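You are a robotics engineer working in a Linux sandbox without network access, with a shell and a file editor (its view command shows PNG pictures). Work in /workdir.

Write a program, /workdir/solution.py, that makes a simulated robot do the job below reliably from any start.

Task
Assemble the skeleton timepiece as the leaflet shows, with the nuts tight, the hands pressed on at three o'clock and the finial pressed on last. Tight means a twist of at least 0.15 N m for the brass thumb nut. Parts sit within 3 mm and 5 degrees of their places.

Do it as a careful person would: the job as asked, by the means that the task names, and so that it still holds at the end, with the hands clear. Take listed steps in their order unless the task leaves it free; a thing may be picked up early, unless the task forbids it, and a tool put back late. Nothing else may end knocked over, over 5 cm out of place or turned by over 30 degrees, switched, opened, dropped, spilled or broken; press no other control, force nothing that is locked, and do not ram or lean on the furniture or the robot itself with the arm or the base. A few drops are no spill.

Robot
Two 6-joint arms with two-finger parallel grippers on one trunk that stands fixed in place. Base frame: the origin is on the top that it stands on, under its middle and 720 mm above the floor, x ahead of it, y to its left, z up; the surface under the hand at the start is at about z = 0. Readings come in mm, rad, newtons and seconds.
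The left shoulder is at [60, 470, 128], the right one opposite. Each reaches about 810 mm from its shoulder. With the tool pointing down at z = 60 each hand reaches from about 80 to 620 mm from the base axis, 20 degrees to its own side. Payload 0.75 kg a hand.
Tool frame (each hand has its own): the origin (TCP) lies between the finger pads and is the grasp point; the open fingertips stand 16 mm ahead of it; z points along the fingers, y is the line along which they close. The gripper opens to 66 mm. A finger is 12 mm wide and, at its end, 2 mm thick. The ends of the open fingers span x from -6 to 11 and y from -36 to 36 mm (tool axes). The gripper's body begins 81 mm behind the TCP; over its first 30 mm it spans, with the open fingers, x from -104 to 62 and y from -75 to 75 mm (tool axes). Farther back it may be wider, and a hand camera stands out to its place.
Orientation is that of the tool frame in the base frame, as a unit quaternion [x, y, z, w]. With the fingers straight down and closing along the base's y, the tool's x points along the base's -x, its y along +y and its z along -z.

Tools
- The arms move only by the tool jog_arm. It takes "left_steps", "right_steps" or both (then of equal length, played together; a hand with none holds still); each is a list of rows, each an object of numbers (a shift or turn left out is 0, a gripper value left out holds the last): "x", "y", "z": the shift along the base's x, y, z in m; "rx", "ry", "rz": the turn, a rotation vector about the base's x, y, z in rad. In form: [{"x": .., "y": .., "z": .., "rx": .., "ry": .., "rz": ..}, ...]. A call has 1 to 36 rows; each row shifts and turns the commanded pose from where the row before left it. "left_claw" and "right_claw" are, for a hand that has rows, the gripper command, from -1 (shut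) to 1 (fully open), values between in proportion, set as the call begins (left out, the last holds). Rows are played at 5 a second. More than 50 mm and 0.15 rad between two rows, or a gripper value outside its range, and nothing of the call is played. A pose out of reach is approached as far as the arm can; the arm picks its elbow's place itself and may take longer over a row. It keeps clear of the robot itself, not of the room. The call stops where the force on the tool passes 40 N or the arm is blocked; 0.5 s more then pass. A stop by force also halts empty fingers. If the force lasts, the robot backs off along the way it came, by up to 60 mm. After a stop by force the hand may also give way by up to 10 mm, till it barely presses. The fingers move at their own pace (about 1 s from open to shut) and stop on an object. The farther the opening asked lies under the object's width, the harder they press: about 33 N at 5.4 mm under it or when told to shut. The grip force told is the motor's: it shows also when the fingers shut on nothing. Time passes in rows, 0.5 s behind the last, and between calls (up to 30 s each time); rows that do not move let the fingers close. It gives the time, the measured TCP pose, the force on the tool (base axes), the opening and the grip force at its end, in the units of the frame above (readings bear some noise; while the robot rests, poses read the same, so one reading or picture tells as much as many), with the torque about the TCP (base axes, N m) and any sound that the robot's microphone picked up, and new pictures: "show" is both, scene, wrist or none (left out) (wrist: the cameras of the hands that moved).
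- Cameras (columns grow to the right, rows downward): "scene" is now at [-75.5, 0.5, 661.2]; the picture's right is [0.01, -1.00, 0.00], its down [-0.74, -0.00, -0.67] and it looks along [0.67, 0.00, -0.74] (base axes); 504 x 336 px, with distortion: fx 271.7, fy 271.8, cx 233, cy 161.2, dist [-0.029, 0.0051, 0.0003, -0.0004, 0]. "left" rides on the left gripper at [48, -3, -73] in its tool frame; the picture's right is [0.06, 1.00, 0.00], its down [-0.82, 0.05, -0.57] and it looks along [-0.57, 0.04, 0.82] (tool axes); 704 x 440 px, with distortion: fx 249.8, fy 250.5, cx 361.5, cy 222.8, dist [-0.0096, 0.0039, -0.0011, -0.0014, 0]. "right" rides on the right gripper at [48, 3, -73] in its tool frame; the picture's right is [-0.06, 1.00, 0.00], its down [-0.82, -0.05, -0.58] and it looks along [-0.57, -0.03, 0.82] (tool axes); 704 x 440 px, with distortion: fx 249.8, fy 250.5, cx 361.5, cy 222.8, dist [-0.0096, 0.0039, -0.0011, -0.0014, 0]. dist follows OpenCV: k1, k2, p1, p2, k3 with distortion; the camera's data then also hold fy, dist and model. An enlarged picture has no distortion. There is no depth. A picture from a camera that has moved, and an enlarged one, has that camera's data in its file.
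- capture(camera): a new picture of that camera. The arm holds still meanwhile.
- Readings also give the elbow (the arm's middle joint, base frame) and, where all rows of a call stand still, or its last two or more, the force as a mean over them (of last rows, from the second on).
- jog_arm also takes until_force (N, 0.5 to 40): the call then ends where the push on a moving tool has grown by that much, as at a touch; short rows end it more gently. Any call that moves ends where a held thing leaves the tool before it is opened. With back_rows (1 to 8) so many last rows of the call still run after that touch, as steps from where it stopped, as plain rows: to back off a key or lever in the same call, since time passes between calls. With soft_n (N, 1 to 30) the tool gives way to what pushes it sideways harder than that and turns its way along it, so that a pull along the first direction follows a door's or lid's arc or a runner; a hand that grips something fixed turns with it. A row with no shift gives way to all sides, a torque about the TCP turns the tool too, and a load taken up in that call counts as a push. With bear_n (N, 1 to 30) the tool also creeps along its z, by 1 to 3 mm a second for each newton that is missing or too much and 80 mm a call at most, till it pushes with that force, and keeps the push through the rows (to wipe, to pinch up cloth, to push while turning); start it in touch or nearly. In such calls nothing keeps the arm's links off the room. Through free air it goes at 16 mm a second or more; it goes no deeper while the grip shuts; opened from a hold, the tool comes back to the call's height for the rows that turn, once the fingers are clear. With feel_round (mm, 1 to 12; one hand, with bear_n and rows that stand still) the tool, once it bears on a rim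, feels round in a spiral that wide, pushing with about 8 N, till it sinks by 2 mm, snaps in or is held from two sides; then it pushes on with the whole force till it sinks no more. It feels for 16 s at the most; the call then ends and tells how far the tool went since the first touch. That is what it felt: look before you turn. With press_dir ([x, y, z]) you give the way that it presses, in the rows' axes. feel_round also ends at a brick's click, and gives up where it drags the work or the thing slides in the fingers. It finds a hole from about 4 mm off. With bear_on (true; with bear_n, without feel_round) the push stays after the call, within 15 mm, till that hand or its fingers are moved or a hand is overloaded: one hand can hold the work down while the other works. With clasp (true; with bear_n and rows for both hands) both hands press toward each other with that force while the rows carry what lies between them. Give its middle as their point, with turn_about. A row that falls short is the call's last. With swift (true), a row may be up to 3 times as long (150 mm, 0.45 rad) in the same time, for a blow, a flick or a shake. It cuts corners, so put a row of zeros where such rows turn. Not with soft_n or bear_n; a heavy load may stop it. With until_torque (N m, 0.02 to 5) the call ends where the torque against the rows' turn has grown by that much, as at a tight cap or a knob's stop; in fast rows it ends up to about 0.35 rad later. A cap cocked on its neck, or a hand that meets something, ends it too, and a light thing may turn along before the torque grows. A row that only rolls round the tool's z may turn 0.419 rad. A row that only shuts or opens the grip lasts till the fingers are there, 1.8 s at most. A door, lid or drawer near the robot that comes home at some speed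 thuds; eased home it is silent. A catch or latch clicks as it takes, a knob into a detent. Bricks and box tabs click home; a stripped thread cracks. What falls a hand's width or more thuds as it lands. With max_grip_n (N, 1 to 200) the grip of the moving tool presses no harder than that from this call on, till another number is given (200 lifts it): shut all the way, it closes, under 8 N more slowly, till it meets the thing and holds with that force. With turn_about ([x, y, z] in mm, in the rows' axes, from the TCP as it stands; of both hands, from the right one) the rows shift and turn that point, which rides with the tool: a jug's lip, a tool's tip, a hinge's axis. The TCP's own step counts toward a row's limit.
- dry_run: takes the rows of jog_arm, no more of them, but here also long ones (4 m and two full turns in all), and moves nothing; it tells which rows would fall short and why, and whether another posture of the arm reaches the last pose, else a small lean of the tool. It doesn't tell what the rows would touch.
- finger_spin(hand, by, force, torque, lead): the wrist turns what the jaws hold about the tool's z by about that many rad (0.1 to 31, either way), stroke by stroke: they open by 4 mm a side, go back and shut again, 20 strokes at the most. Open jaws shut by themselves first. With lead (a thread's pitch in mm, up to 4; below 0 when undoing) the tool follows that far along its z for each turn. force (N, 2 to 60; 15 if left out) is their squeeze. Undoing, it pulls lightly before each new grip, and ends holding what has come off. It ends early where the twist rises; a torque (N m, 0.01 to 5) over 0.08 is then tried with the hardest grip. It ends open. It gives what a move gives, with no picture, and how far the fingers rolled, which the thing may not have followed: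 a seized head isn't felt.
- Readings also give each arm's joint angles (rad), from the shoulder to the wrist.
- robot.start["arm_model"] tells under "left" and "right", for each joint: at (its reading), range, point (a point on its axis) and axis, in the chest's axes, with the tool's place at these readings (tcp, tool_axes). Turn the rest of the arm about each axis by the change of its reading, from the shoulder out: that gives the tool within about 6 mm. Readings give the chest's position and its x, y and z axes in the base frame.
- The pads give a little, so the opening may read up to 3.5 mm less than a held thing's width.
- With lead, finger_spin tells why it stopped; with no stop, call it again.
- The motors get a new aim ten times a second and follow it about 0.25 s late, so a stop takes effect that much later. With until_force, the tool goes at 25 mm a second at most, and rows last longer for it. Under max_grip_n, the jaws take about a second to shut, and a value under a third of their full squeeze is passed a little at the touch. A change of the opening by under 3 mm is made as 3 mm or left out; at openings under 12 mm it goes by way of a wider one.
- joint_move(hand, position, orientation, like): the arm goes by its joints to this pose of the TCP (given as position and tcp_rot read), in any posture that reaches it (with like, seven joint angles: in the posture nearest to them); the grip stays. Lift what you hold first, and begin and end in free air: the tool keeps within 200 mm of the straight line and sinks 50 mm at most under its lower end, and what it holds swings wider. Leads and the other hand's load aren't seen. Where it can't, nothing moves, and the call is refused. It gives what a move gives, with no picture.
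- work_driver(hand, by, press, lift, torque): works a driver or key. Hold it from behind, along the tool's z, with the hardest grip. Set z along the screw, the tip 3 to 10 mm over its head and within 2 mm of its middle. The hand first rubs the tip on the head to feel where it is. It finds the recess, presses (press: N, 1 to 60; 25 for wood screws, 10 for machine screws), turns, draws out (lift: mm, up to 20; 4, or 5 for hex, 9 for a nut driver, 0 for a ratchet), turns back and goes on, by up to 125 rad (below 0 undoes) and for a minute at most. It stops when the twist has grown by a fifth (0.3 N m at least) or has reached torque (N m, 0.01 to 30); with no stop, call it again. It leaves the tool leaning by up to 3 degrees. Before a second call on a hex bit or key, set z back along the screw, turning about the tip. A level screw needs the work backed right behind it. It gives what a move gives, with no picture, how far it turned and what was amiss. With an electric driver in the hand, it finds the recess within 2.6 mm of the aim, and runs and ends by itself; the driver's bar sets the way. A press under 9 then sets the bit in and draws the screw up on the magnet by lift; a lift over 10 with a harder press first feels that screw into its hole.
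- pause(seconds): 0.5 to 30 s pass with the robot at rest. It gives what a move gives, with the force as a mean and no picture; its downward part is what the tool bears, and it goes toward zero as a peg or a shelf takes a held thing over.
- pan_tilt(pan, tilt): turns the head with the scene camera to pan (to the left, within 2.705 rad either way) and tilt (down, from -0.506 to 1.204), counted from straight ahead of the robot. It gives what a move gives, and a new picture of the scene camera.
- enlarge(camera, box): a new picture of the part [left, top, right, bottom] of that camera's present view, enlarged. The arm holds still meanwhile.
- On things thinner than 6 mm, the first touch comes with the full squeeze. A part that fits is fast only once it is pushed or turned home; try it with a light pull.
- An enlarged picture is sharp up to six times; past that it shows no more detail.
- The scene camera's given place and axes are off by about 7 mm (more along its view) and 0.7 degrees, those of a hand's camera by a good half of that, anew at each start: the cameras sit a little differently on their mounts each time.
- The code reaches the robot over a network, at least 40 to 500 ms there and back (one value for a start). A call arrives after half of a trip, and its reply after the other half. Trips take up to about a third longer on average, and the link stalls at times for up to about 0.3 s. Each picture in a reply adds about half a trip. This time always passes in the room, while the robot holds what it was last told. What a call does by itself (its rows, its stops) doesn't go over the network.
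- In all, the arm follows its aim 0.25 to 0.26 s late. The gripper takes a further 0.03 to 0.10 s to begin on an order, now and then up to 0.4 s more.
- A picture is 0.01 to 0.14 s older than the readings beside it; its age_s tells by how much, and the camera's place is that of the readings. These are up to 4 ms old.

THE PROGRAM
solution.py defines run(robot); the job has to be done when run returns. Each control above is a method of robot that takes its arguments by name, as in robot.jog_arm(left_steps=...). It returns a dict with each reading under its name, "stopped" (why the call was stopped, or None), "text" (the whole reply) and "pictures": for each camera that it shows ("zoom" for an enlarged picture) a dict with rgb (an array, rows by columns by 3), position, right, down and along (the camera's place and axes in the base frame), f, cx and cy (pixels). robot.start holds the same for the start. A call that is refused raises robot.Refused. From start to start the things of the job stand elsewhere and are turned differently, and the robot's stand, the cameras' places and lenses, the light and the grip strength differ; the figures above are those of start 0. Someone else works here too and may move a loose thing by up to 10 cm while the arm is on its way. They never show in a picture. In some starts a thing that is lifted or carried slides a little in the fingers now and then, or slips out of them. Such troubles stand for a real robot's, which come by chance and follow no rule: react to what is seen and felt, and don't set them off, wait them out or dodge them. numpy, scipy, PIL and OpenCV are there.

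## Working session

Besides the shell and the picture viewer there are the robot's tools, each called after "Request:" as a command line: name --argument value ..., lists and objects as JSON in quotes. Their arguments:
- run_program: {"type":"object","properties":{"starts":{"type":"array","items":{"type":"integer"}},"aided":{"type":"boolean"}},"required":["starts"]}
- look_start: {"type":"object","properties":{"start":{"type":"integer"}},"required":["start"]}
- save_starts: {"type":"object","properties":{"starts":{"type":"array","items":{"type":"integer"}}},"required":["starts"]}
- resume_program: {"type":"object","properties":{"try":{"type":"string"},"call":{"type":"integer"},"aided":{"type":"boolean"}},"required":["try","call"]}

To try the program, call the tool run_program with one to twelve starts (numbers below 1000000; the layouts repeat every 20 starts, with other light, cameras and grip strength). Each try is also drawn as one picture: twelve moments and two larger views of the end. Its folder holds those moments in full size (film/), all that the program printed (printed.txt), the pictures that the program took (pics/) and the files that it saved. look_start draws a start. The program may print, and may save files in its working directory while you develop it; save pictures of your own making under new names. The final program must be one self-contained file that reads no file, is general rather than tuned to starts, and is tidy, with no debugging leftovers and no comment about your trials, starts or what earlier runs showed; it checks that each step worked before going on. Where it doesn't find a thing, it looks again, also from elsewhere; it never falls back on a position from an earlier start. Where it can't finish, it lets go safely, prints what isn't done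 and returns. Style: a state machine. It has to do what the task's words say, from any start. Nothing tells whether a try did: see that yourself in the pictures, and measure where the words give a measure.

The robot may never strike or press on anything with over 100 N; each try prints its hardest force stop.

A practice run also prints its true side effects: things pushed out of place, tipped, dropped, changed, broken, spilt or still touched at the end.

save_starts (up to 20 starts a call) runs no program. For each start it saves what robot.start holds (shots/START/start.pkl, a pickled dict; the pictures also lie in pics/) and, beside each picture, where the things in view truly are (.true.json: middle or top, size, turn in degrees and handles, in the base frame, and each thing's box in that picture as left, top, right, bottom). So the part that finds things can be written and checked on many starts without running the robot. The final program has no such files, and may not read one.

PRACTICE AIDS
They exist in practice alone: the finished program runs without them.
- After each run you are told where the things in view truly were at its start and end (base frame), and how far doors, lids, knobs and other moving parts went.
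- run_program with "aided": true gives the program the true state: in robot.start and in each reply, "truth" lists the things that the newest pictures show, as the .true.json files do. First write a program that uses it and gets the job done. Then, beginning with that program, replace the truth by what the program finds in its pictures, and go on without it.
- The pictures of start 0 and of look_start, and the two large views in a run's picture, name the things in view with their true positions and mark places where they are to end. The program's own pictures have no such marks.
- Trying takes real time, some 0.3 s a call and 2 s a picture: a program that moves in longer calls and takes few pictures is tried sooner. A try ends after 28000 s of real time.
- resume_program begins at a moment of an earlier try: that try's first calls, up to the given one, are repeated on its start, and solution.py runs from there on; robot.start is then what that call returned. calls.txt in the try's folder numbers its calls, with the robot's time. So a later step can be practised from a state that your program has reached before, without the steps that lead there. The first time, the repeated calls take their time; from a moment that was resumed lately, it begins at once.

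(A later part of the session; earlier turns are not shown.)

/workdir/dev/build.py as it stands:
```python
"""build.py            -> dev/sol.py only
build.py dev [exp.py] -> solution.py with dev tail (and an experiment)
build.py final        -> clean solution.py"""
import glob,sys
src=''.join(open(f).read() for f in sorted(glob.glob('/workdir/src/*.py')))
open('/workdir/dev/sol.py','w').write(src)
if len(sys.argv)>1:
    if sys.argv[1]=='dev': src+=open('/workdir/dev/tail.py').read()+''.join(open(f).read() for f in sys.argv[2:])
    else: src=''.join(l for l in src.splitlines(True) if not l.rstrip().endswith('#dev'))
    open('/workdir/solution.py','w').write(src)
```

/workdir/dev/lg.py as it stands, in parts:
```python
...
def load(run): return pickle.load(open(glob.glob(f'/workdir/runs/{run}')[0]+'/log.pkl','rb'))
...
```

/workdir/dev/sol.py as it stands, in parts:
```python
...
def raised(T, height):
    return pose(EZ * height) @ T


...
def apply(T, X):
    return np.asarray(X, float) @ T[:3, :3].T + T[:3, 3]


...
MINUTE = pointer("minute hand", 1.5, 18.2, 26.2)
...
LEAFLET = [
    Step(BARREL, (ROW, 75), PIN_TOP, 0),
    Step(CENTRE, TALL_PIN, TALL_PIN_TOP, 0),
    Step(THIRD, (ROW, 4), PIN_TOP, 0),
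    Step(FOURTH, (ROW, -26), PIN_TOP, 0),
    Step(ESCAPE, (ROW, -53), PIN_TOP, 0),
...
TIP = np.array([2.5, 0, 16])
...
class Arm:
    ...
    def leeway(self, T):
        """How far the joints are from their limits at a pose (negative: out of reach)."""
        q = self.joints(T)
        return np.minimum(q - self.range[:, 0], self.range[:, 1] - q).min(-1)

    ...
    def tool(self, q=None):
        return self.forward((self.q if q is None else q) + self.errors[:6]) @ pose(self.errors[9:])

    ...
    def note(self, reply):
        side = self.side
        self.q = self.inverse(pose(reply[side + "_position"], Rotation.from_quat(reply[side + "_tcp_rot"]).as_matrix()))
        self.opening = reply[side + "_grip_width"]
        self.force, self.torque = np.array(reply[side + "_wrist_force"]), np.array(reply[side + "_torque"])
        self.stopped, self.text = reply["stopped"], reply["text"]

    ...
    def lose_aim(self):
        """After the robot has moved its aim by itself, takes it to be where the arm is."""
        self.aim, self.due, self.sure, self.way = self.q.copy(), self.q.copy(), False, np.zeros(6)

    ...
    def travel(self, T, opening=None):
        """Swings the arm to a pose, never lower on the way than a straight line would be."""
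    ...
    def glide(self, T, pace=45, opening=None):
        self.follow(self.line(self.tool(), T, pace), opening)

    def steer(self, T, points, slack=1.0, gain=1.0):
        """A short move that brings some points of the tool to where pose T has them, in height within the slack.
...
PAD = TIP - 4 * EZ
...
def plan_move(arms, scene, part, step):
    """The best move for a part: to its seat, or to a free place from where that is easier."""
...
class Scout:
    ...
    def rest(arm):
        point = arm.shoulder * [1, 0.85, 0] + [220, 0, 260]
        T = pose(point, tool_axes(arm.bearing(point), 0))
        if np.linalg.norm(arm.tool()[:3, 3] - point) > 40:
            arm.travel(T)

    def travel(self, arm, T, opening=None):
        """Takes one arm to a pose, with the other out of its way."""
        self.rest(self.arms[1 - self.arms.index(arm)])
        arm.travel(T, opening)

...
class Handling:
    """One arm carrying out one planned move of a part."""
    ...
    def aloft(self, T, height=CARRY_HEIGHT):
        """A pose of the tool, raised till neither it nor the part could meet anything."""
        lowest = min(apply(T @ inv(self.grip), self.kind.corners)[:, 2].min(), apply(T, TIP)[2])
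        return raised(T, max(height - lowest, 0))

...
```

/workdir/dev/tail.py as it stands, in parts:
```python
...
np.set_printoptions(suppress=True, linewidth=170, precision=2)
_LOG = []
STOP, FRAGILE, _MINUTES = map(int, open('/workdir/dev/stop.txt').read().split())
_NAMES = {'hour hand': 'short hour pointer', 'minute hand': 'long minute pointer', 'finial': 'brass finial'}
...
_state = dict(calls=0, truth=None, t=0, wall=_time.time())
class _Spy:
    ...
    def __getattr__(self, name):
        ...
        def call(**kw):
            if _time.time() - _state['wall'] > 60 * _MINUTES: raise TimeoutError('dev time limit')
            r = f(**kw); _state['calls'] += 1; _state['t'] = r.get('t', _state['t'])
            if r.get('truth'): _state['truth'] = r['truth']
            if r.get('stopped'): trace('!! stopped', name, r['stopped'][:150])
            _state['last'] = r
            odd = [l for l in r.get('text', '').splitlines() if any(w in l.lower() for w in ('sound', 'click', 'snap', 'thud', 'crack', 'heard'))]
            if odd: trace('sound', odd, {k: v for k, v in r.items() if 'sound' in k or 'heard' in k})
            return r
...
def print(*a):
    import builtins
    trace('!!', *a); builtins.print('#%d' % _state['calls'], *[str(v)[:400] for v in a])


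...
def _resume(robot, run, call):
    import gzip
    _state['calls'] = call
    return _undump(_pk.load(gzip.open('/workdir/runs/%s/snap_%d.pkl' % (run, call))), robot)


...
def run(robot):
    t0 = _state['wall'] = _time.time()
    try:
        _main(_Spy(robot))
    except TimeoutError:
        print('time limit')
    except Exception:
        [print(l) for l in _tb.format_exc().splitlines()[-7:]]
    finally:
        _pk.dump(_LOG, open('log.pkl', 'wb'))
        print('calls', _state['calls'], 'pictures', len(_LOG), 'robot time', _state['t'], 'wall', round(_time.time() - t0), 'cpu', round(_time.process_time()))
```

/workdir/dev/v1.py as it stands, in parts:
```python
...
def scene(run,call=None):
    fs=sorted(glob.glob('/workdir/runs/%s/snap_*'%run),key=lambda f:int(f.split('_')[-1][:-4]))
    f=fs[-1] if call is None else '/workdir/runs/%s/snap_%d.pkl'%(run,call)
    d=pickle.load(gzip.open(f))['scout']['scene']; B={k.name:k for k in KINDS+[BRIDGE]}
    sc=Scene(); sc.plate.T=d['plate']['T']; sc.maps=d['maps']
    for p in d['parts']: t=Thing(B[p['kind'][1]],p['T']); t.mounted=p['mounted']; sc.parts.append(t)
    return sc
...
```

```bash
cd /workdir; for s in 1 7 9 11 13 15 17 18; do echo "== $s"; grep -E "push|sound|stirred|!!|tamp| == " runs/038_start$s/trace.txt | awk '/push|stirred/{last=$0; if(!p){print_first=1}; p=1; n++; next} {if(p){print "   (" n " lines) last: " last; p=0; n=0}; print}' | cut -c1-150 | grep -v "calls\|heard" | head -40; done
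```

```text
== 1
#131 == hour hand right final cost 7.57 pitch 20 h 9.00
   (1 lines) last: #169 push 3 sunk 1.24 load 3.91 [-4.7 -5.3 1.8] [([396.0, 33.0, 104.0], -90.0, 0)]
#174 == minute hand right final cost 7.97 pitch -30 h 9.00
   (6 lines) last: #226 push 18 sunk 2.90 load 6.33 [11.6 15.8 12.2] [([405.0, 37.0, 115.0], -91.0, 3)]
#229 !! stopped jog_arm stopped in row 2 (right hand): the held thing left the tool; the commanded pose is now the measured one
#234 == finial right final cost 86.80 pitch 60 h 3.76
#243 !! step 18, pick: the fingers were stopped on their way down
#249 == finial right final cost 84.32 pitch -60 h 3.76
#256 !! step 18, pick: the fingers were stopped on their way down
#362 == finial right final cost 103.38 pitch 60 h 6.09
#369 !! step 18, pick: the fingers were stopped on their way down
#375 == finial right final cost 113.10 pitch -60 h 3.76
#382 !! step 18, pick: the fingers were stopped on their way down
#498 == finial right final cost 36.90 pitch -60 h 8.00
#503 !! step 18, pick: it is not where it was
#510 !! not done: finial
== 7
#140 == hour hand right relay cost 5.08 pitch 10 h 9.00
#160 == hour hand left final cost 6.52 pitch -10 h 9.00
   (1 lines) last: #200 push 3 sunk 0.53 load 8.66 [-7.5 7.9 5.4] [([396.0, 33.0, 104.0], -90.0, 0)]
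#248 == minute hand right relay cost 11.75 pitch 0 h 9.00
#267 == minute hand left final cost 6.57 pitch -10 h 9.00
#279 !! step 17, pick: the fingers were stopped on their way down
#288 == minute hand right final cost 11.61 pitch -30 h 9.00
   (9 lines) last: #342 push 27 sunk 14.36 load 19.52 [12. 12.4 24.6] [([406.0, 38.0, 114.0], -90.0, 0)]
#361 tamp 20.00 [0.9 0.3 11.6] [([406.0, 38.0, 114.0], -90.0, 0)]
   (10 lines) last: #371 push 30 sunk 0.32 load 25.00 [6.8 9.1 28.4] [([406.0, 38.0, 114.0], -90.0, 0)]
#389 tamp 20.00 [-0.1 0.4 11.6] [([406.0, 38.0, 114.0], -90.0, 0)]
   (9 lines) last: #398 push 27 sunk 0.32 load 24.52 [5. 7.4 27.2] [([405.0, 38.0, 114.0], -90.0, 0)]
#413 tamp 20.00 [-0.8 -1.1 11.4] [([405.0, 38.0, 114.0], -90.0, 0)]
   (10 lines) last: #423 push 30 sunk 0.90 load 25.68 [9.9 16.7 31.5] [([405.0, 37.0, 114.0], -90.0, 0)]
#445 tamp 20.00 [0.1 0.7 11. ] [([405.0, 37.0, 114.0], -90.0, 0)]
   (9 lines) last: #454 push 27 sunk 0.61 load 25.22 [8.9 13.2 30. ] [([405.0, 37.0, 114.0], -90.0, 0)]
#469 tamp 20.00 [-0. 0.5 14.2] [([405.0, 37.0, 114.0], -90.0, 0)]
   (10 lines) last: #479 push 30 sunk 3.81 load 24.94 [3.8 6.5 27.2] [([405.0, 37.0, 114.0], -90.0, 0)]
#486 == finial right final cost 5.86 pitch 20 h 8.00
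   (7 lines) last: #540 stirred sunk 4.60 load 10.88 [-2.9 -0.4 10.3] [([395.0, 36.0, 126.0], 34.0, 8)]
   (1 lines) last: #544 push 21 sunk 14.66 load 15.48 [6. 8.1 18.5] [([395.0, 37.0, 126.0], 41.0, 0)]
#554 !! not done: the minute hand may be loose or point aside
== 9
#123 == hour hand right final cost 10.88 pitch 30 h 9.00
   (1 lines) last: #160 push 3 sunk 0.42 load 5.76 [0.4 1.5 6.2] [([397.0, 33.0, 105.0], -90.0, 0)]
   (1 lines) last: #163 push 6 sunk 1.37 load 7.18 [-2.9 -3.2 5.9] [([396.0, 33.0, 104.0], -89.0, 0)]
#168 == minute hand right final cost 7.99 pitch -30 h 9.00
   (8 lines) last: #222 push 24 sunk 6.56 load 21.17 [1.5 -6.4 19.8] [([406.0, 38.0, 114.0], -91.0, 0)]
#236 !! step 17, tamp: the fingers were stopped on their way down
#264 tamp 20.00 [0.4 -0.5 9.6] [([406.0, 38.0, 114.0], -91.0, 0)]
   (9 lines) last: #273 push 27 sunk 0.42 load 23.88 [7.8 12.5 28.3] [([406.0, 38.0, 114.0], -91.0, 0)]
#291 tamp 20.00 [0.5 -0.9 12.2] [([406.0, 38.0, 114.0], -91.0, 0)]
   (8 lines) last: #299 push 24 sunk 2.48 load 23.03 [6.6 8.3 26.2] [([406.0, 38.0, 114.0], -91.0, 0)]
#314 tamp 20.00 [0.4 -0.1 12.2] [([406.0, 38.0, 114.0], -91.0, 0)]
   (10 lines) last: #324 push 30 sunk 2.63 load 26.19 [10.6 17. 32.2] [([405.0, 37.0, 114.0], -91.0, 0)]
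#340 tamp 20.00 [1.2 0.2 12.4] [([405.0, 37.0, 114.0], -91.0, 0)]
   (10 lines) last: #350 push 30 sunk 2.86 load 25.87 [8.9 13.4 30.7] [([405.0, 37.0, 114.0], -91.0, 0)]
#357 == finial right final cost 5.79 pitch 20 h 8.00
   (6 lines) last: #405 push 18 sunk 0.15 load 8.58 [-1.7 -1.6 7.9] []
   (1 lines) last: #406 stirred sunk 1.19 load 10.83 [2.1 4.5 12.3] []
#416 !! not done: the minute hand may be loose or point aside
== 11
#133 == hour hand right relay cost 4.64 pitch 0 h 9.00
#153 == hour hand right final cost 6.08 pitch 10 h 9.00
   (1 lines) last: #182 push 3 sunk 1.77 load 3.25 [1.8 3. 4.3] [([396.0, -18.0, 105.0], -91.0, 0)]
   (1 lines) last: #185 push 6 sunk 3.08 load 8.52 [6.3 8.1 11.6] [([396.0, -17.0, 104.0], -91.0, 0)]
#190 == minute hand right final cost 15.91 pitch -20 h 9.00
   (2 lines) last: #235 push 6 sunk 2.16 load 4.69 [1.4 -2.6 4.3] [([405.0, -12.0, 115.0], -90.0, 1)]
   (1 lines) last: #238 push 9 sunk 3.13 load 5.65 [0.8 -0.8 5.6] [([406.0, -12.0, 114.0], -90.0, 1)]
#243 == finial right final cost 10.09 pitch 30 h 8.00
   (4 lines) last: #283 push 12 sunk 0.68 load 3.16 [5.3 9.1 6.3] []
   (1 lines) last: #285 push 15 sunk 1.01 load 2.13 [7.8 14.8 7.1] []
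== 13
#143 == hour hand right final cost 13.63 pitch 20 h 9.00
   (7 lines) last: #196 push 21 sunk 2.92 load 8.52 [2.9 8. 11. ] [([396.0, 32.0, 105.0], -90.0, 0)]
   (1 lines) last: #199 push 24 sunk 4.34 load 10.21 [7.9 15.5 15.4] [([396.0, 32.0, 104.0], -90.0, 0)]
#204 == minute hand right final cost 8.53 pitch -30 h 9.00
   (5 lines) last: #246 push 15 sunk 4.20 load 9.94 [12.8 15.8 16. ] [([405.0, 37.0, 115.0], -91.0, 2)]
   (1 lines) last: #249 push 18 sunk 9.33 load 11.06 [6.2 2.9 12.8] [([405.0, 37.0, 114.0], -91.0, 2)]
#254 == finial right final cost 5.80 pitch 20 h 8.00
   (8 lines) last: #306 stirred sunk 3.89 load 9.92 [11.2 15.3 15.6] []
#310 !! stopped jog_arm stopped in row 1 (right hand): the held thing left the tool; the commanded pose is now the measured one
#310 !! step 18, check: stopped in row 1 (right hand): the held thing left the tool; the commanded pose is now the measured one
== 15
#131 == hour hand right relay cost 4.95 pitch 10 h 9.00
#151 == hour hand left final cost 6.29 pitch 0 h 9.00
   (1 lines) last: #185 push 3 sunk 0.01 load 6.27 [1.4 -2. 7. ] [([395.0, 82.0, 105.0], -90.0, 0)]
   (1 lines) last: #188 push 6 sunk 0.83 load 7.45 [-1.8 4.4 6.1] [([396.0, 83.0, 104.0], -90.0, 0)]
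#193 == minute hand right final cost 17.36 pitch -30 h 9.00
   (1 lines) last: #226 push 3 sunk 0.48 load 5.24 [-6.4 -17.3 -0.2] [([405.0, 89.0, 115.0], -90.0, 1)]
   (1 lines) last: #229 push 6 sunk 1.76 load 6.95 [-1.8 -6.1 5.1] [([406.0, 88.0, 114.0], -90.0, 1)]
#234 == finial right final cost 7.15 pitch 30 h 8.00
   (3 lines) last: #281 push 9 sunk 0.22 load 0.24 [8.9 15.5 5.6] []
   (1 lines) last: #283 push 12 sunk 0.73 load 1.48 [11.2 19. 8.1] []
== 17
#141 == hour hand right final cost 9.42 pitch 40 h 9.00
   (1 lines) last: #173 push 3 sunk 0.02 load 8.72 [-4. -3.4 7.2] [([396.0, 33.0, 105.0], -90.0, 1)]
   (1 lines) last: #176 push 6 sunk 0.92 load 10.34 [-3.7 0.3 9.8] [([396.0, 33.0, 104.0], -90.0, 1)]
#181 == minute hand right relay cost 12.48 pitch -20 h 9.00
#200 == minute hand left final cost 6.59 pitch -10 h 9.00
   (5 lines) last: #243 push 15 sunk 2.11 load 4.76 [5.6 -5.5 7.1] []
   (1 lines) last: #246 push 18 sunk 2.91 load 3.79 [5.5 -5.9 6.2] []
#251 == finial right final cost 6.13 pitch 20 h 8.00
#257 !! step 18, pick: it is not where it was
#265 == finial right final cost 6.26 pitch 20 h 8.00
   (5 lines) last: #306 push 15 sunk 0.22 load 9.35 [8.6 12.5 13.9] []
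   (1 lines) last: #307 stirred sunk 2.15 load 10.72 [8.6 11.4 15. ] []
== 18
#131 == hour hand right relay cost 4.75 pitch 0 h 9.00
#151 == hour hand left final cost 6.32 pitch 0 h 9.00
   (2 lines) last: #186 push 6 sunk 0.10 load 10.87 [2.3 -4.6 12.4] [([346.0, 33.0, 105.0], -91.0, 0)]
   (1 lines) last: #189 push 9 sunk 1.20 load 12.15 [3.9 -7.2 14.6] [([346.0, 33.0, 104.0], -90.0, 0)]
#194 == minute hand right final cost 7.16 pitch -20 h 9.00
   (2 lines) last: #240 push 6 sunk 2.33 load 9.33 [-0.5 -4.8 8. ] [([356.0, 38.0, 115.0], -91.0, 1)]
   (1 lines) last: #243 push 9 sunk 2.98 load 10.05 [2.7 2.5 11.1] [([356.0, 38.0, 114.0], -91.0, 2)]
#248 == finial right final cost 5.58 pitch 20 h 8.00
   (6 lines) last: #295 push 18 sunk 0.13 load 7.08 [8.8 13.1 11.8] []
   (1 lines) last: #296 stirred sunk 1.68 load 8.24 [5.4 7.9 11.1] []
```

```bash
cd /workdir; for s in 1 7 9; do echo "== $s"; grep -E "sound" runs/038_start$s/trace.txt | cut -c1-60; done; sed -n '/^#20[0-9] /,/^#234 /p' runs/038_start1/trace.txt | grep -v " plate " | cut -c1-150; echo; sed -n '/^#30[5-9] /,/^#350 /p' runs/038_start7/trace.txt | grep -v " plate " | cut -c1-150; echo;  sed -n '/^#19[0-9] /,/^#236 /p' runs/038_start9/trace.txt | grep -v " plate " | cut -c1-150
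```

```text
== 1
#169 sound ['heard: snap'] {'heard': 'snap'}
#229 sound ['heard: snap'] {'heard': 'snap'}
== 7
#200 sound ['heard: snap'] {'heard': 'snap'}
#542 sound ['heard: snap'] {'heard': 'snap'}
== 9
#163 sound ['heard: snap'] {'heard': 'snap'}
#406 sound ['heard: snap'] {'heard': 'snap'}
#201 offset [-0.5 -0.5 8.7] tilt [-1. 0.1 -1.1] [2.9 4.6 0.7]
#203 offset [0.7 0.1 12.1] tilt [-0.4 -0.5 -1.4] [7.2 13.7 1.4]
#205 offset [0.2 0.1 3.4] tilt [-1.3 0. -1.4] [-1.3 -2.2 2. ]
#207 offset [0.3 -0.2 -8.9] tilt [-2.1 0.4 -1.3] [-2.7 -3.3 0.7]
#209 offset [-0.3 -0.2 -14.2] tilt [0. 0. 0.1] [6. 15.4 0.6]
#210 check 0.92 [-0.2 -0.2 2.1] [0. -0.1 0.1] [([406.0, 38.0, 117.0], -90.0, 0)]
#211 push 3 sunk 0.04 load -3.85 [6.6 13. 0.5] [([406.0, 37.0, 117.0], -90.0, 0)]
#212 offset [-0.5 -0.2 -14.5] tilt [0.5 0.2 -0.3] [6.6 13. 0.5]
#213 check 0.92 [-0.5 -0.2 1.7] [0.4 0.1 -0.3] [([406.0, 37.0, 117.0], -90.0, 0)]
#214 push 6 sunk 1.97 load -3.26 [7.3 9.8 0.4] [([405.0, 37.0, 115.0], -91.0, 1)]
#215 offset [-0.6 -0.2 -16.4] tilt [1.3 1.1 -0.7] [7.3 9.8 0.4]
#216 check 0.91 [-0.6 -0.3 -0.1] [0.8 0.6 -0.6] [([405.0, 37.0, 115.0], -91.0, 2)]
#217 push 9 sunk 1.99 load -0.71 [9.7 16.8 5.1] [([405.0, 37.0, 115.0], -91.0, 2)]
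#218 offset [-0.7 -0.2 -16.4] tilt [1.8 1.6 -1. ] [9.7 16.8 5.1]
#219 check 0.90 [-0.5 -0.2 -0.4] [1. 0.6 -0.9] [([405.0, 37.0, 115.0], -91.0, 2)]
#220 push 12 sunk 2.01 load 1.79 [9.1 10.8 6. ] [([405.0, 37.0, 115.0], -91.0, 2)]
#221 offset [-0.7 -0.1 -16.3] tilt [2.2 2. -0.9] [9.1 10.8 6. ]
#222 check 0.90 [-0.6 -0.2 -0.3] [1.2 0.8 -0.7] [([405.0, 37.0, 115.0], -91.0, 3)]
#223 push 15 sunk 2.24 load 4.22 [8.9 10.4 8.3] [([405.0, 37.0, 115.0], -91.0, 3)]
#224 held 0.91 pad [0.5 -0. 0.1] turn [-0.1 0.4 -0.3] opening 10.90
#224 offset [-0.8 -0. -16.5] tilt [2.4 2. -1. ] [8.9 10.4 8.3]
#225 check 0.90 [-0.6 -0.2 -0.5] [1.3 0.6 -0.7] [([405.0, 37.0, 115.0], -91.0, 3)]
#226 push 18 sunk 2.90 load 6.33 [11.6 15.8 12.2] [([405.0, 37.0, 115.0], -91.0, 3)]
#227 held 0.90 pad [0.8 0. -0.2] turn [0. 0.9 0. ] opening 10.90
#227 offset [-0.8 0.2 -16.6] tilt [3.2 2. -1.4] [11.6 15.8 12.2]
#228 check 0.85 [-0.7 0.1 -1. ] [1.5 0.4 -1.2] [([405.0, 37.0, 115.0], -91.0, 3)]
#229 !! stopped jog_arm stopped in row 2 (right hand): the held thing left the tool; the commanded pose is now the measured one
#229 sound ['heard: snap'] {'heard': 'snap'}
#233 check 0.88 [0.2 -0. -0.4] [0.5 -0.1 -3. ] [([406.0, 37.0, 114.0], -93.0, 0)]
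#234 == finial right final cost 86.80 pitch 60 h 3.76

#305 offset [0.2 -1.4 3.5] tilt [0.2 0.9 0.6] [-3.4 -6.5 -3.8]
#307 offset [-0.3 -0.1 4. ] tilt [0.1 1. 1.6] [-2.6 -4.7 -4.2]
#309 offset [0.2 0.3 -4.4] tilt [-0.3 1.4 1.7] [-4.3 -8.9 -1.1]
#311 offset [-0.8 0.2 -8.4] tilt [0.3 -0.1 -0. ] [8.4 13.6 1.6]
#312 check 0.83 [-0.8 0.2 8.7] [0.1 -0.2 -0.1] [([405.0, 38.0, 124.0], -89.0, 1)]
#314 offset [-0.1 1.1 -11.9] tilt [0.2 0.1 -0.1] [0.2 0.3 3.5]
#315 check 0.84 [-0. 1.1 4.8] [0.1 0. -0. ] [([406.0, 39.0, 120.0], -90.0, 1)]
#317 offset [-0. 0.8 -16.1] tilt [-0.1 0.3 0.3] [-3.7 -6.7 -0.7]
#318 push 3 sunk 0.87 load 4.81 [-5. -11.1 1.2] [([406.0, 38.0, 115.0], -90.0, 1)]
#319 offset [-0.6 0.7 -17.4] tilt [0. 0.7 -0.3] [-5. -11.1 1.2]
#320 check 0.87 [-0.5 0.6 -0.6] [0.1 0.1 -0.4] [([406.0, 38.0, 115.0], -90.0, 1)]
#321 push 6 sunk 1.01 load 8.33 [-2.7 -6.7 6.2] [([406.0, 38.0, 115.0], -90.0, 1)]
#322 offset [-0.6 0.6 -17.6] tilt [0.6 1. -0.5] [-2.7 -6.7 6.2]
#323 check 0.88 [-0.5 0.6 -0.6] [0.1 0.7 -0.3] [([406.0, 38.0, 115.0], -90.0, 1)]
#324 push 9 sunk 1.24 load 11.12 [3.2 1.4 12. ] [([405.0, 38.0, 115.0], -90.0, 1)]
#325 offset [-0.7 0.7 -17.9] tilt [0.9 1.4 -0.7] [3.2 1.4 12. ]
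#326 check 0.88 [-0.1 0.3 -1.7] [0.4 0.6 -0.6] [([406.0, 38.0, 114.0], -90.0, 1)]
#327 push 12 sunk 2.17 load 12.24 [5.5 3. 13.9] [([406.0, 38.0, 114.0], -90.0, 0)]
#328 held 0.87 pad [0.2 0. -0.3] turn [-0.1 1.4 -0.5] opening 10.70
#328 offset [-0.2 0.4 -18.6] tilt [1.5 0.8 -0.7] [5.5 3. 13.9]
#329 check 0.88 [-0.1 0.3 -1.7] [0.6 0.3 -0.5] [([406.0, 38.0, 114.0], -90.0, 0)]
#330 push 15 sunk 3.20 load 13.55 [5.6 4.1 15.5] [([406.0, 38.0, 114.0], -90.0, 0)]
#331 held 0.85 pad [0.8 -0.1 -0.5] turn [-0.4 1.1 -0.3] opening 10.70
#331 offset [-0.2 0.4 -19. ] tilt [1.9 0.6 -0.8] [5.6 4.1 15.5]
#332 check 0.88 [-0.2 0.2 -1.6] [0.7 0.4 -0.4] [([406.0, 38.0, 114.0], -90.0, 0)]
#333 push 18 sunk 5.00 load 15.79 [2.4 -3.1 15.4] [([406.0, 38.0, 114.0], -90.0, 0)]
#334 held 0.87 pad [1.2 -0. -0.7] turn [-0.2 1.2 -0.4] opening 10.80
#334 offset [-0.1 0.4 -19.4] tilt [1.7 -0.1 -0.8] [2.4 -3.1 15.4]
#335 check 0.87 [-0.2 0.2 -1.6] [0.6 0.2 -0.5] [([406.0, 38.0, 114.0], -90.0, 0)]
#336 push 21 sunk 5.38 load 16.63 [12.5 14.4 22.3] [([406.0, 38.0, 114.0], -90.0, 1)]
#337 held 0.85 pad [0.5 -0. -0.5] turn [-0.1 0.3 -0.3] opening 10.80
#337 offset [-0.2 0.5 -19.1] tilt [2.2 0.2 -0.8] [12.5 14.4 22.3]
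#338 check 0.87 [-0.2 0.3 -1.6] [0.6 0.3 -0.5] [([406.0, 38.0, 114.0], -90.0, 0)]
#339 push 24 sunk 5.41 load 19.68 [5.8 0.3 20.7] [([406.0, 38.0, 114.0], -90.0, 1)]
#340 offset [-0.1 0.4 -19. ] tilt [2.2 0.2 -0.8] [5.8 0.3 20.7]
#341 check 0.86 [-0.1 0.4 -1.1] [0.3 0.3 -0.2] [([406.0, 38.0, 114.0], -90.0, 0)]
#342 push 27 sunk 14.36 load 19.52 [12. 12.4 24.6] [([406.0, 38.0, 114.0], -90.0, 0)]
#346 check 0.89 [-0.1 0.4 -1.9] [0.5 0.3 -0.4] [([406.0, 38.0, 114.0], -90.0, 0)]
#350 find 0.59 [398.7 40.3 106.9] [1.6 0.1 0.5] 0.93

#190 held 0.89 pad [-0.2 0. 0.8] turn [-0.1 0.7 0. ] opening 10.70
#190 offset [-0.4 0.3 13.3] tilt [0.2 0.5 0.3] [7. 14.2 1.2]
#192 offset [0.2 -0.5 7.4] tilt [-0.5 0.1 0.2] [0. -2.7 1.4]
#194 offset [-0.1 -0.6 -12.5] tilt [-2.2 1. 0.3] [-2.8 -8.5 0.1]
#196 held 0.86 pad [0.3 -0. -1. ] turn [0.4 -0.9 0.1] opening 10.70
#196 offset [0. 0.1 -14.7] tilt [-0.3 1.2 -0. ] [5.2 12.3 3.2]
#197 check 0.89 [0.5 0.2 0.4] [-0.5 -0.3 -0.1] [([406.0, 38.0, 115.0], -90.0, 1)]
#198 push 3 sunk -0.40 load 0.17 [5.3 12.2 4.1] [([406.0, 38.0, 115.0], -90.0, 1)]
#199 held 0.83 pad [-0.2 0. 0.7] turn [-0. 0.5 -0. ] opening 10.70
#199 offset [-0.2 0.4 -15.7] tilt [0.6 1.1 -0.3] [5.3 12.2 4.1]
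#200 check 0.90 [-0.3 0.4 1.3] [0.3 0.8 -0.2] [([406.0, 38.0, 115.0], -90.0, 1)]
#201 push 6 sunk -0.33 load 3.51 [4.6 6.9 6. ] [([406.0, 38.0, 115.0], -90.0, 1)]
#202 offset [-0.6 0.3 -16.1] tilt [0.9 1.1 -0.5] [4.6 6.9 6. ]
#203 check 0.93 [-0.6 0.2 0.9] [0.5 0.7 -0.4] [([406.0, 38.0, 115.0], -90.0, 1)]
#204 push 9 sunk -0.25 load 4.19 [7.9 8.8 7.7] [([405.0, 38.0, 115.0], -91.0, 2)]
#205 offset [-0.8 0.1 -16.3] tilt [1.3 1.6 -0.7] [7.9 8.8 7.7]
#206 check 0.91 [-0.6 0.1 0.5] [0.7 1. -0.6] [([405.0, 38.0, 115.0], -91.0, 2)]
#207 push 12 sunk -0.26 load 7.14 [8.7 7.7 10.5] [([405.0, 38.0, 115.0], -91.0, 2)]
#208 offset [-0.7 0.1 -16.6] tilt [1.4 1.5 -1. ] [8.7 7.7 10.5]
#209 check 0.92 [-0.2 0.1 -0.1] [1.2 0.5 -0.9] [([406.0, 38.0, 114.0], -91.0, 2)]
#210 push 15 sunk 0.78 load 7.41 [9.2 9.1 11.2] [([406.0, 38.0, 114.0], -91.0, 2)]
#211 offset [-0.2 0.2 -17.3] tilt [2. 1.5 -1. ] [9.2 9.1 11.2]
#212 check 0.92 [-0.1 0.1 -0.3] [1.3 0.7 -0.9] [([406.0, 38.0, 114.0], -91.0, 2)]
#213 push 18 sunk 0.88 load 11.21 [6.8 2.7 13. ] [([406.0, 38.0, 114.0], -91.0, 2)]
#214 offset [-0.1 0.2 -17.2] tilt [1.9 1.4 -1.1] [6.8 2.7 13. ]
#215 check 0.91 [-0.1 0. -0.3] [1.2 0.6 -1. ] [([406.0, 38.0, 114.0], -91.0, 2)]
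#216 push 21 sunk 5.47 load 11.85 [6.3 0.5 13. ] [([406.0, 38.0, 114.0], -91.0, 2)]
#217 held 0.83 pad [4.4 -0. -0.1] turn [0.2 3.5 -0.6] opening 10.80
#217 offset [0.2 0.1 -19.5] tilt [2.9 -0.5 -1. ] [6.3 0.5 13. ]
#218 check 0.90 [0. -0.2 -0.2] [1.4 0.6 -0.7] [([406.0, 38.0, 114.0], -91.0, 2)]
#220 held 0.89 pad [1.3 -0.1 -1.3] turn [-0.2 1.1 -0.1] opening 10.50
#220 offset [0.3 -0. -18.7] tilt [0.8 -1.3 -1. ] [3. -6.2 17. ]
#221 check 0.92 [-0. -0.1 -0.2] [0.4 -0.1 -0.9] [([406.0, 38.0, 114.0], -91.0, 0)]
#222 push 24 sunk 6.56 load 21.17 [1.5 -6.4 19.8] [([406.0, 38.0, 114.0], -91.0, 0)]
#226 check 0.93 [-0.1 -0.1 0.2] [0.3 0. -1. ] [([406.0, 38.0, 114.0], -91.0, 0)]
#230 find 0.69 [397.6 39.5 108.8] [1.9 1.9 1.3] 0.32
#232 find 0.68 [397.6 39.1 109.2] [0. -0.4 0.4] 0.46
#236 !! step 17, tamp: the fingers were stopped on their way down
```

```bash
cd /workdir; sed -n '/^#234 /,/^#256 /p' runs/038_start1/trace.txt | cut -c1-150; sed -n '/^#267 /,/^#288 /p' runs/038_start7/trace.txt | cut -c1-150; cat dev/lg.py; cat dev/v2.py dev/v3.py; python - <<'EOF'
import json,glob
for f in glob.glob('/workdir/shots/1/**/*.true.json',recursive=True):
    for t in json.load(open(f)):
        if 'finial' in t['name'] or 'board' in t['name']: print(f[-30:],t)
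EOF
```

```text
#234 == finial right final cost 86.80 pitch 60 h 3.76
#239 find 0.72 [499.8 -391.4 7.4] [0.1 -1.1 0.6] 92.55
#241 find 0.67 [499.4 -391. 7.2] [-0.4 0.3 -0.2] 94.98
#243 !! step 18, pick: the fingers were stopped on their way down
#249 == finial right final cost 84.32 pitch -60 h 3.76
#252 find 0.88 [500. -391.2 5.6] [0.7 -0.7 -1.2] 87.08
#254 find 0.85 [499.6 -391. 6.3] [-0.4 0.1 0.6] 86.87
#256 !! step 18, pick: the fingers were stopped on their way down
#267 == minute hand left final cost 6.57 pitch -10 h 9.00
#271 find 0.90 [169.2 -59.2 -3.9] [-0.8 0.8 -3.9] 0.22
#273 find 0.77 [169.6 -58.7 -3.4] [0.4 0.5 0.6] 0.47
#279 !! step 17, pick: the fingers were stopped on their way down
#288 == minute hand right final cost 11.61 pitch -30 h 9.00
import sys; sys.path.insert(0,'/workdir/dev')
import os; os.environ["OPENBLAS_NUM_THREADS"]="1"
from sol import *
import pickle,time,glob
np.set_printoptions(suppress=True,linewidth=170,precision=2)
def load(run): return pickle.load(open(glob.glob(f'/workdir/runs/{run}')[0]+'/log.pkl','rb'))
def pic(e):
    d=dict(e['data']); d['rgb']=cv2.imdecode(d['rgb'],1); p=Picture(d,e['camera']); p.blocked=cv2.imdecode(e['blocked'],0); return p
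def draw(p,items=(),screens=(),text=''):
    im=p.rgb[:,:,::-1].copy()
    for k,(solids,T) in enumerate(items):
        for u in Outline(p,solids,T,screens).uv: cv2.circle(im,tuple(np.round(u*4).astype(int)),4,[(255,0,255),(0,255,0),(0,0,255)][k%3],-1,cv2.LINE_AA,2)
    cv2.putText(im,text,(3,22),0,.8,(0,255,255),2); return im
def sheet(ims,cols,w=400,name='m'):
    ims=[cv2.resize(i,(w,int(w*ims[0].shape[0]/ims[0].shape[1])),interpolation=cv2.INTER_AREA) for i in ims]
    while len(ims)%cols: ims.append(ims[0]*0)
    cv2.imwrite(f'/workdir/view/{name}.png',np.vstack([np.hstack(ims[i:i+cols]) for i in range(0,len(ims),cols)]))

def plate_true(s):
    s%=20
    return pose([368 if s==18 else 418,-50 if s in(4,11) else 50 if s in(12,15) else 0,36])
"""v2.py RUN first last [cols width]: logged pictures between two call numbers, with their marks"""
from lg import *
B={k.name:k for k in KINDS+[BRIDGE,PLATE]}
L=load(sys.argv[1]); a,b=int(sys.argv[2]),int(sys.argv[3]); ims=[]
for e in L:
    if a<=e['call']<=b:
        M=e.get('marks',[]); p=pic(e); im=p.rgb[:,:,::-1].copy()
        if max(im.shape)<900: im=cv2.resize(im,None,fx=1,fy=1)
        for k,(n,T) in enumerate(M):
            for u in Outline(p,PLATE_MARKS if n=='plate' else B[n].solids,T,[(B[m].solids,U) for m,U in M if m!=n]).uv: cv2.circle(im,tuple(np.round(u*4).astype(int)),4,[(255,0,255),(0,255,0),(0,0,255)][k%3],-1,cv2.LINE_AA,2)
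        cv2.putText(im,'%d %s'%(e['call'],e['tag']),(3,22),0,.8,(0,255,255),2); ims.append(im)
cols=int(sys.argv[4]) if len(sys.argv)>4 else 3
sheet(ims,cols,int(sys.argv[5]) if len(sys.argv)>5 else 1900//cols)
"""v3.py RUN first last halfmm: crops round the marked part, without and with the marks"""
from lg import *
B={k.name:k for k in KINDS+[BRIDGE,PLATE]}
L=load(sys.argv[1]); a,b=int(sys.argv[2]),int(sys.argv[3]); half=float(sys.argv[4]); top=[];bot=[]
for e in L:
    M=[m for m in e.get('marks',[]) if m[0]!='plate']
    if a<=e['call']<=b and M:
        n,T=M[-1]; p=pic(e); c=apply(T,B[n].centre); u=p.project(c); k=150/(half*p.scale(c))
        A=np.float32([[k,0,150-k*u[0]],[0,k,150-k*u[1]]]); im=cv2.warpAffine(p.rgb[:,:,::-1],A,(300,300),flags=cv2.INTER_CUBIC)
        im=np.uint8(255*(im/255.)**float(sys.argv[5] if len(sys.argv)>5 else .7)); top.append(im.copy())
        for v in Outline(p,B[n].solids,T).uv: cv2.circle(im,tuple(np.round((A@np.r_[v,1])*4).astype(int)),4,(255,0,255),-1,cv2.LINE_AA,2)
        cv2.putText(im,str(e['call']),(3,22),0,.7,(0,255,255),2); bot.append(im)
sheet([np.vstack(x) for x in zip(top,bot)],min(6,len(top)),300)Traceback (most recent call last):
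  File "<stdin>", line 4, in <module>
TypeError: string indices must be integers, not 'str'
```

```bash
cd /workdir/dev; python build.py; python v2.py 038_start1 238 256 2 700; cp ../view/m.png ../view/m1.png; python v2.py 038_start7 255 280 3 520; cat > t28.py <<'EOF'
from lg import *
for run,a,b in (('038_start1',238,256),('038_start7',255,290)):
    for e in load(run):
        if a<=e['call']<=b: print(e['call'],e['tag'],apply(e['tool'],TIP),[(t['name'],t['centre'],t['yaw'],t['tilt']) for t in e['truth'] or [] if 'finial' in t['name'] or 'minute' in t['name']])
EOF
python t28.py; python - <<'EOF'
import json,glob
for s in (1,7):
  for f in glob.glob('/workdir/shots/%d/**/*scene*.true.json'%s,recursive=True):
    d=json.load(open(f)); d=d if isinstance(d,list) else [v for v in d.values() if isinstance(v,list)][0]
    for t in d:
        if 'board' in t['name']: print(t)
EOF
```

```text
239 find_part [ 499.83 -391.69   78.01] [('long minute pointer', [406.0, 37.0, 114.0], -93.0, 0), ('brass finial', [498.0, -397.0, 6.0], -179.0, 87)]
241 find_part [ 500.46 -393.1    21.56] [('long minute pointer', [406.0, 37.0, 114.0], -93.0, 0), ('brass finial', [498.0, -397.0, 6.0], -179.0, 87)]
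247 sweep [ 471.2  -397.61  248.84] [('brass finial', [498.0, -397.0, 6.0], -179.0, 87)]
249 examine [ 418.64 -402.25  160.53] [('brass finial', [498.0, -397.0, 6.0], -179.0, 87)]
252 find_part [ 501.3  -391.8    80.05] [('brass finial', [498.0, -397.0, 6.0], -179.0, 87)]
254 find_part [ 500.97 -392.62   20.63] [('brass finial', [498.0, -397.0, 6.0], -179.0, 87)]
258 lift [ 428.68 -221.69  155.02] [('long minute pointer', [428.0, -216.0, 155.0], -31.0, 1), ('brass finial', [512.0, -333.0, 17.0], -5.0, 0)]
261 lay_down [172.24 -57.63  31.5 ] [('long minute pointer', [178.0, -58.0, 31.0], -91.0, 1), ('brass finial', [512.0, -333.0, 17.0], -5.0, 0)]
271 find_part [174.52 -61.8   79.77] [('long minute pointer', [177.0, -62.0, 5.0], -90.0, 0), ('brass finial', [512.0, -333.0, 17.0], -5.0, 0)]
273 find_part [170.18 -60.46  13.75] [('long minute pointer', [177.0, -62.0, 5.0], -90.0, 0), ('brass finial', [512.0, -333.0, 17.0], -5.0, 0)]
284 sweep [130.53 -61.39 254.56] [('long minute pointer', [177.0, -62.0, 5.0], -90.0, 0), ('brass finial', [512.0, -333.0, 17.0], -5.0, 0)]
286 examine [199.72 -65.87 146.64] [('long minute pointer', [177.0, -62.0, 5.0], -90.0, 0), ('brass finial', [512.0, -333.0, 17.0], -5.0, 0)]
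288 examine [ 98.42 -68.46 149.02] [('long minute pointer', [177.0, -62.0, 5.0], -90.0, 0), ('brass finial', [512.0, -333.0, 17.0], -5.0, 0)]
```

View /workdir/view/m1.png

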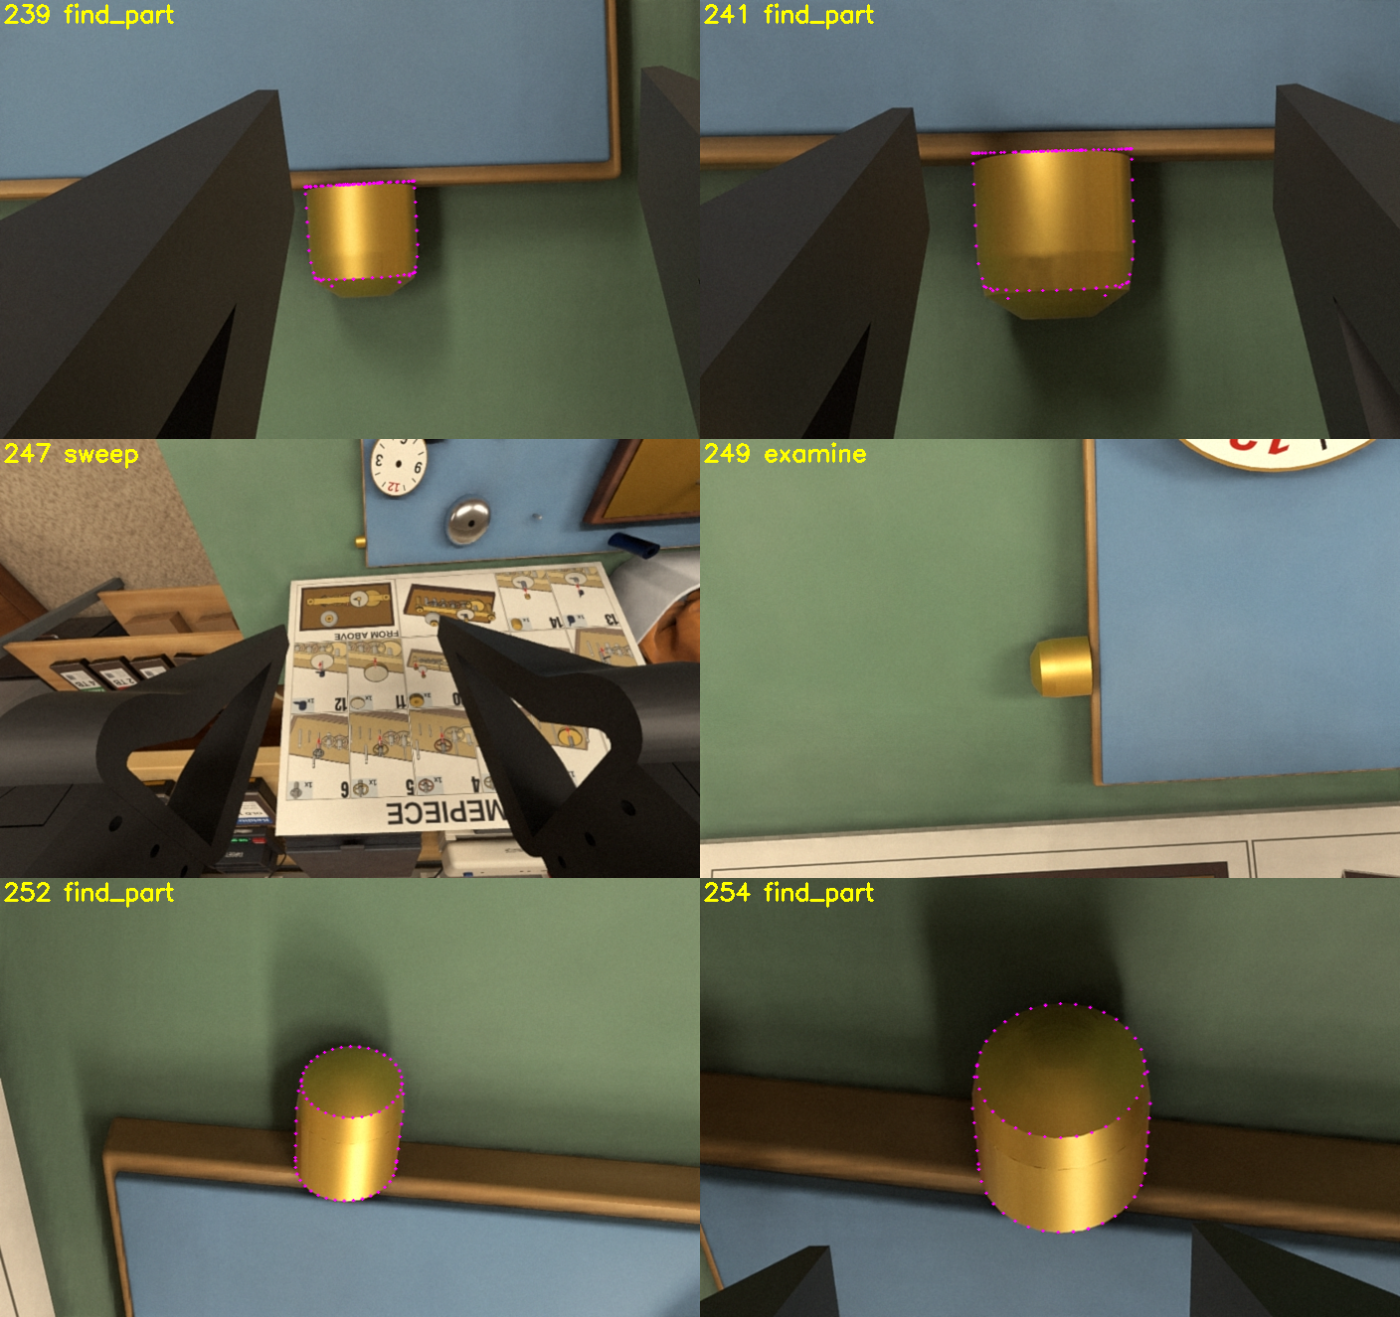

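View /workdir/view/m.png

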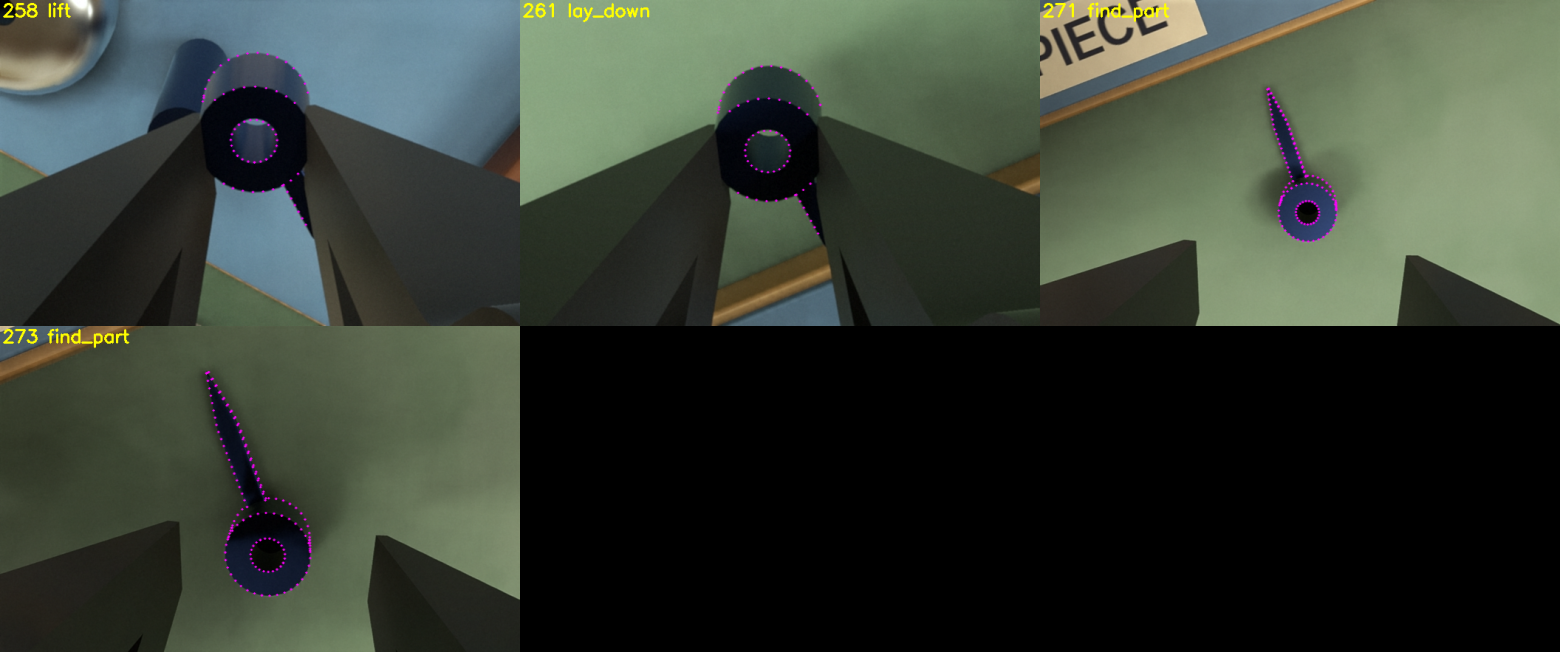

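```bash
cd /workdir; ls runs/038_start7; sed -n 272,281p runs/038_start7/calls.txt | cut -c1-420; echo; sed -n 240,245p runs/038_start1/calls.txt | cut -c1-420
```

```text
calls.txt
film
film.png
log.pkl
pics
printed.txt
snap_140.pkl
snap_160.pkl
snap_176.pkl
snap_191.pkl
snap_205.pkl
snap_248.pkl
snap_267.pkl
snap_281.pkl
snap_288.pkl
snap_298.pkl
snap_309.pkl
snap_486.pkl
snap_499.pkl
snap_526.pkl
snap_549.pkl
snaps.txt
solution.py
trace.txt
272 558.0 s jog_arm
273 558.4 s enlarge
274 560.4 s jog_arm
275 561.7 s jog_arm
276 563.1 s jog_arm
277 564.5 s jog_arm
278 565.8 s jog_arm
279 567.1 s jog_arm
280 568.3 s jog_arm
281 570.2 s jog_arm

240 308.1 s jog_arm
241 308.3 s enlarge
242 310.1 s jog_arm
243 311.2 s jog_arm
244 312.0 s jog_arm
245 313.5 s jog_arm
```

```bash
cd /workdir/dev; cat t19.py; python - <<'EOF'
s=open('tail.py').read()
s=s.replace("            _state['last'] = r\n","            _state['last'] = r\n            if name not in ('enlarge', 'capture'): _CALLS.append((_state['calls'], name, {k: v for k, v in kw.items() if 'steps' not in k}, r.get('text', '')))\n")
s=s.replace("_LOG = []\n","_LOG, _CALLS = [], []\n")
s=s.replace("        _pk.dump(_LOG, open('log.pkl', 'wb'))\n","        _pk.dump(_LOG, open('log.pkl', 'wb')); _pk.dump(_CALLS, open('calls.pkl', 'wb'))\n")
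open('tail.py','w').write(s)
EOF
cat > e_reach.py <<'EOF'

def _experiment(robot):
    job = _resume(robot, '038_start7', 267)
    for arm in job.scout.arms: arm.note(robot.start); arm.lose_aim(); job.scout.rest(arm)
    h = job.handling
    part = [p for p in job.scene.parts if p.kind is MINUTE][0]
    move = min((plan_move(job.scout.arms, job.scene, part, LEAFLET[16]) for part in [part]), key=lambda move: move.cost)
    h = Handling(job.scout, move); arm = h.arm
    part.T[:3, 3] = [169.6, -58.7, -3.4]
    job.scout.travel(arm, h.aloft(part.T @ h.grip), h.hold.opening)
    for lift in (75, 12): arm.glide(raised(part.T @ h.grip, lift))
    print(arm.side, np.degrees(arm.q), arm.leeway(part.T @ h.grip), (part.T @ h.grip)[:3])
    for lift in (9, 2, 2, 2, 2, 0, 0):
        T = raised(part.T @ h.grip, lift)
        arm.steer(T, PAD, 0.4 + lift / 6, 0.7)
        print(lift, apply(arm.tool(), PAD) - apply(T, PAD), arm.force, 1000 * (arm.aim - arm.q), [l for l in arm.text.splitlines() if not l.startswith(('left', 'right', 't:', 'chest', 'head'))])
EOF
cd ..; python dev/build.py dev dev/e_reach.py
```

```text
from lg import *
src=open('/workdir/solution.py').read(); G={}; exec(src,G); G['trace']=print
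class R: start={}; Refused=Exception
for run,c in (('024_start3',534),('024_start6',511),('024_start7',548),('024_start13',558)):
    job=G['_resume'](R,run,c); sc=job.scout; S=job.scene; S.failed_grips=[]; S.mat_back=529; S.maps=S.maps-[2.5,0,0]
    for p in S.parts:
        if not p.mounted and p.T[2,2]>.998 and p.kind.name!='bridge bar': p.T[2,3]=10*(abs(p.T[1,3])<390)
    print(run,[p.kind.name[:4] for p in S.parts if not p.mounted])
    for st in G['LEAFLET'][11:]:
        P=[p for p in S.parts if p.kind is st.kind and not p.mounted]
        if not P: print('  missing',st.kind.name); continue
        t=time.time(); m=min((G['plan_move'](sc.arms,S,p,st) for p in P),key=lambda m:m.cost)
        print('  ',st.kind.name,m.part.T[:3,3].round(),round(np.degrees(angle(m.part.T[:3,2],EZ))),'cost %.1f'%m.cost,m.hold and (m.arm.side,m.final,round(np.degrees(m.hold.pitch)),apply(m.hold.T,PAD).round(1),'cam dir',round(np.degrees(heading(m.grip[:3,0])))),'%.1fs'%(time.time()-t))
        m.part.T,m.part.mounted=S.plate.T@st.seat,True
```

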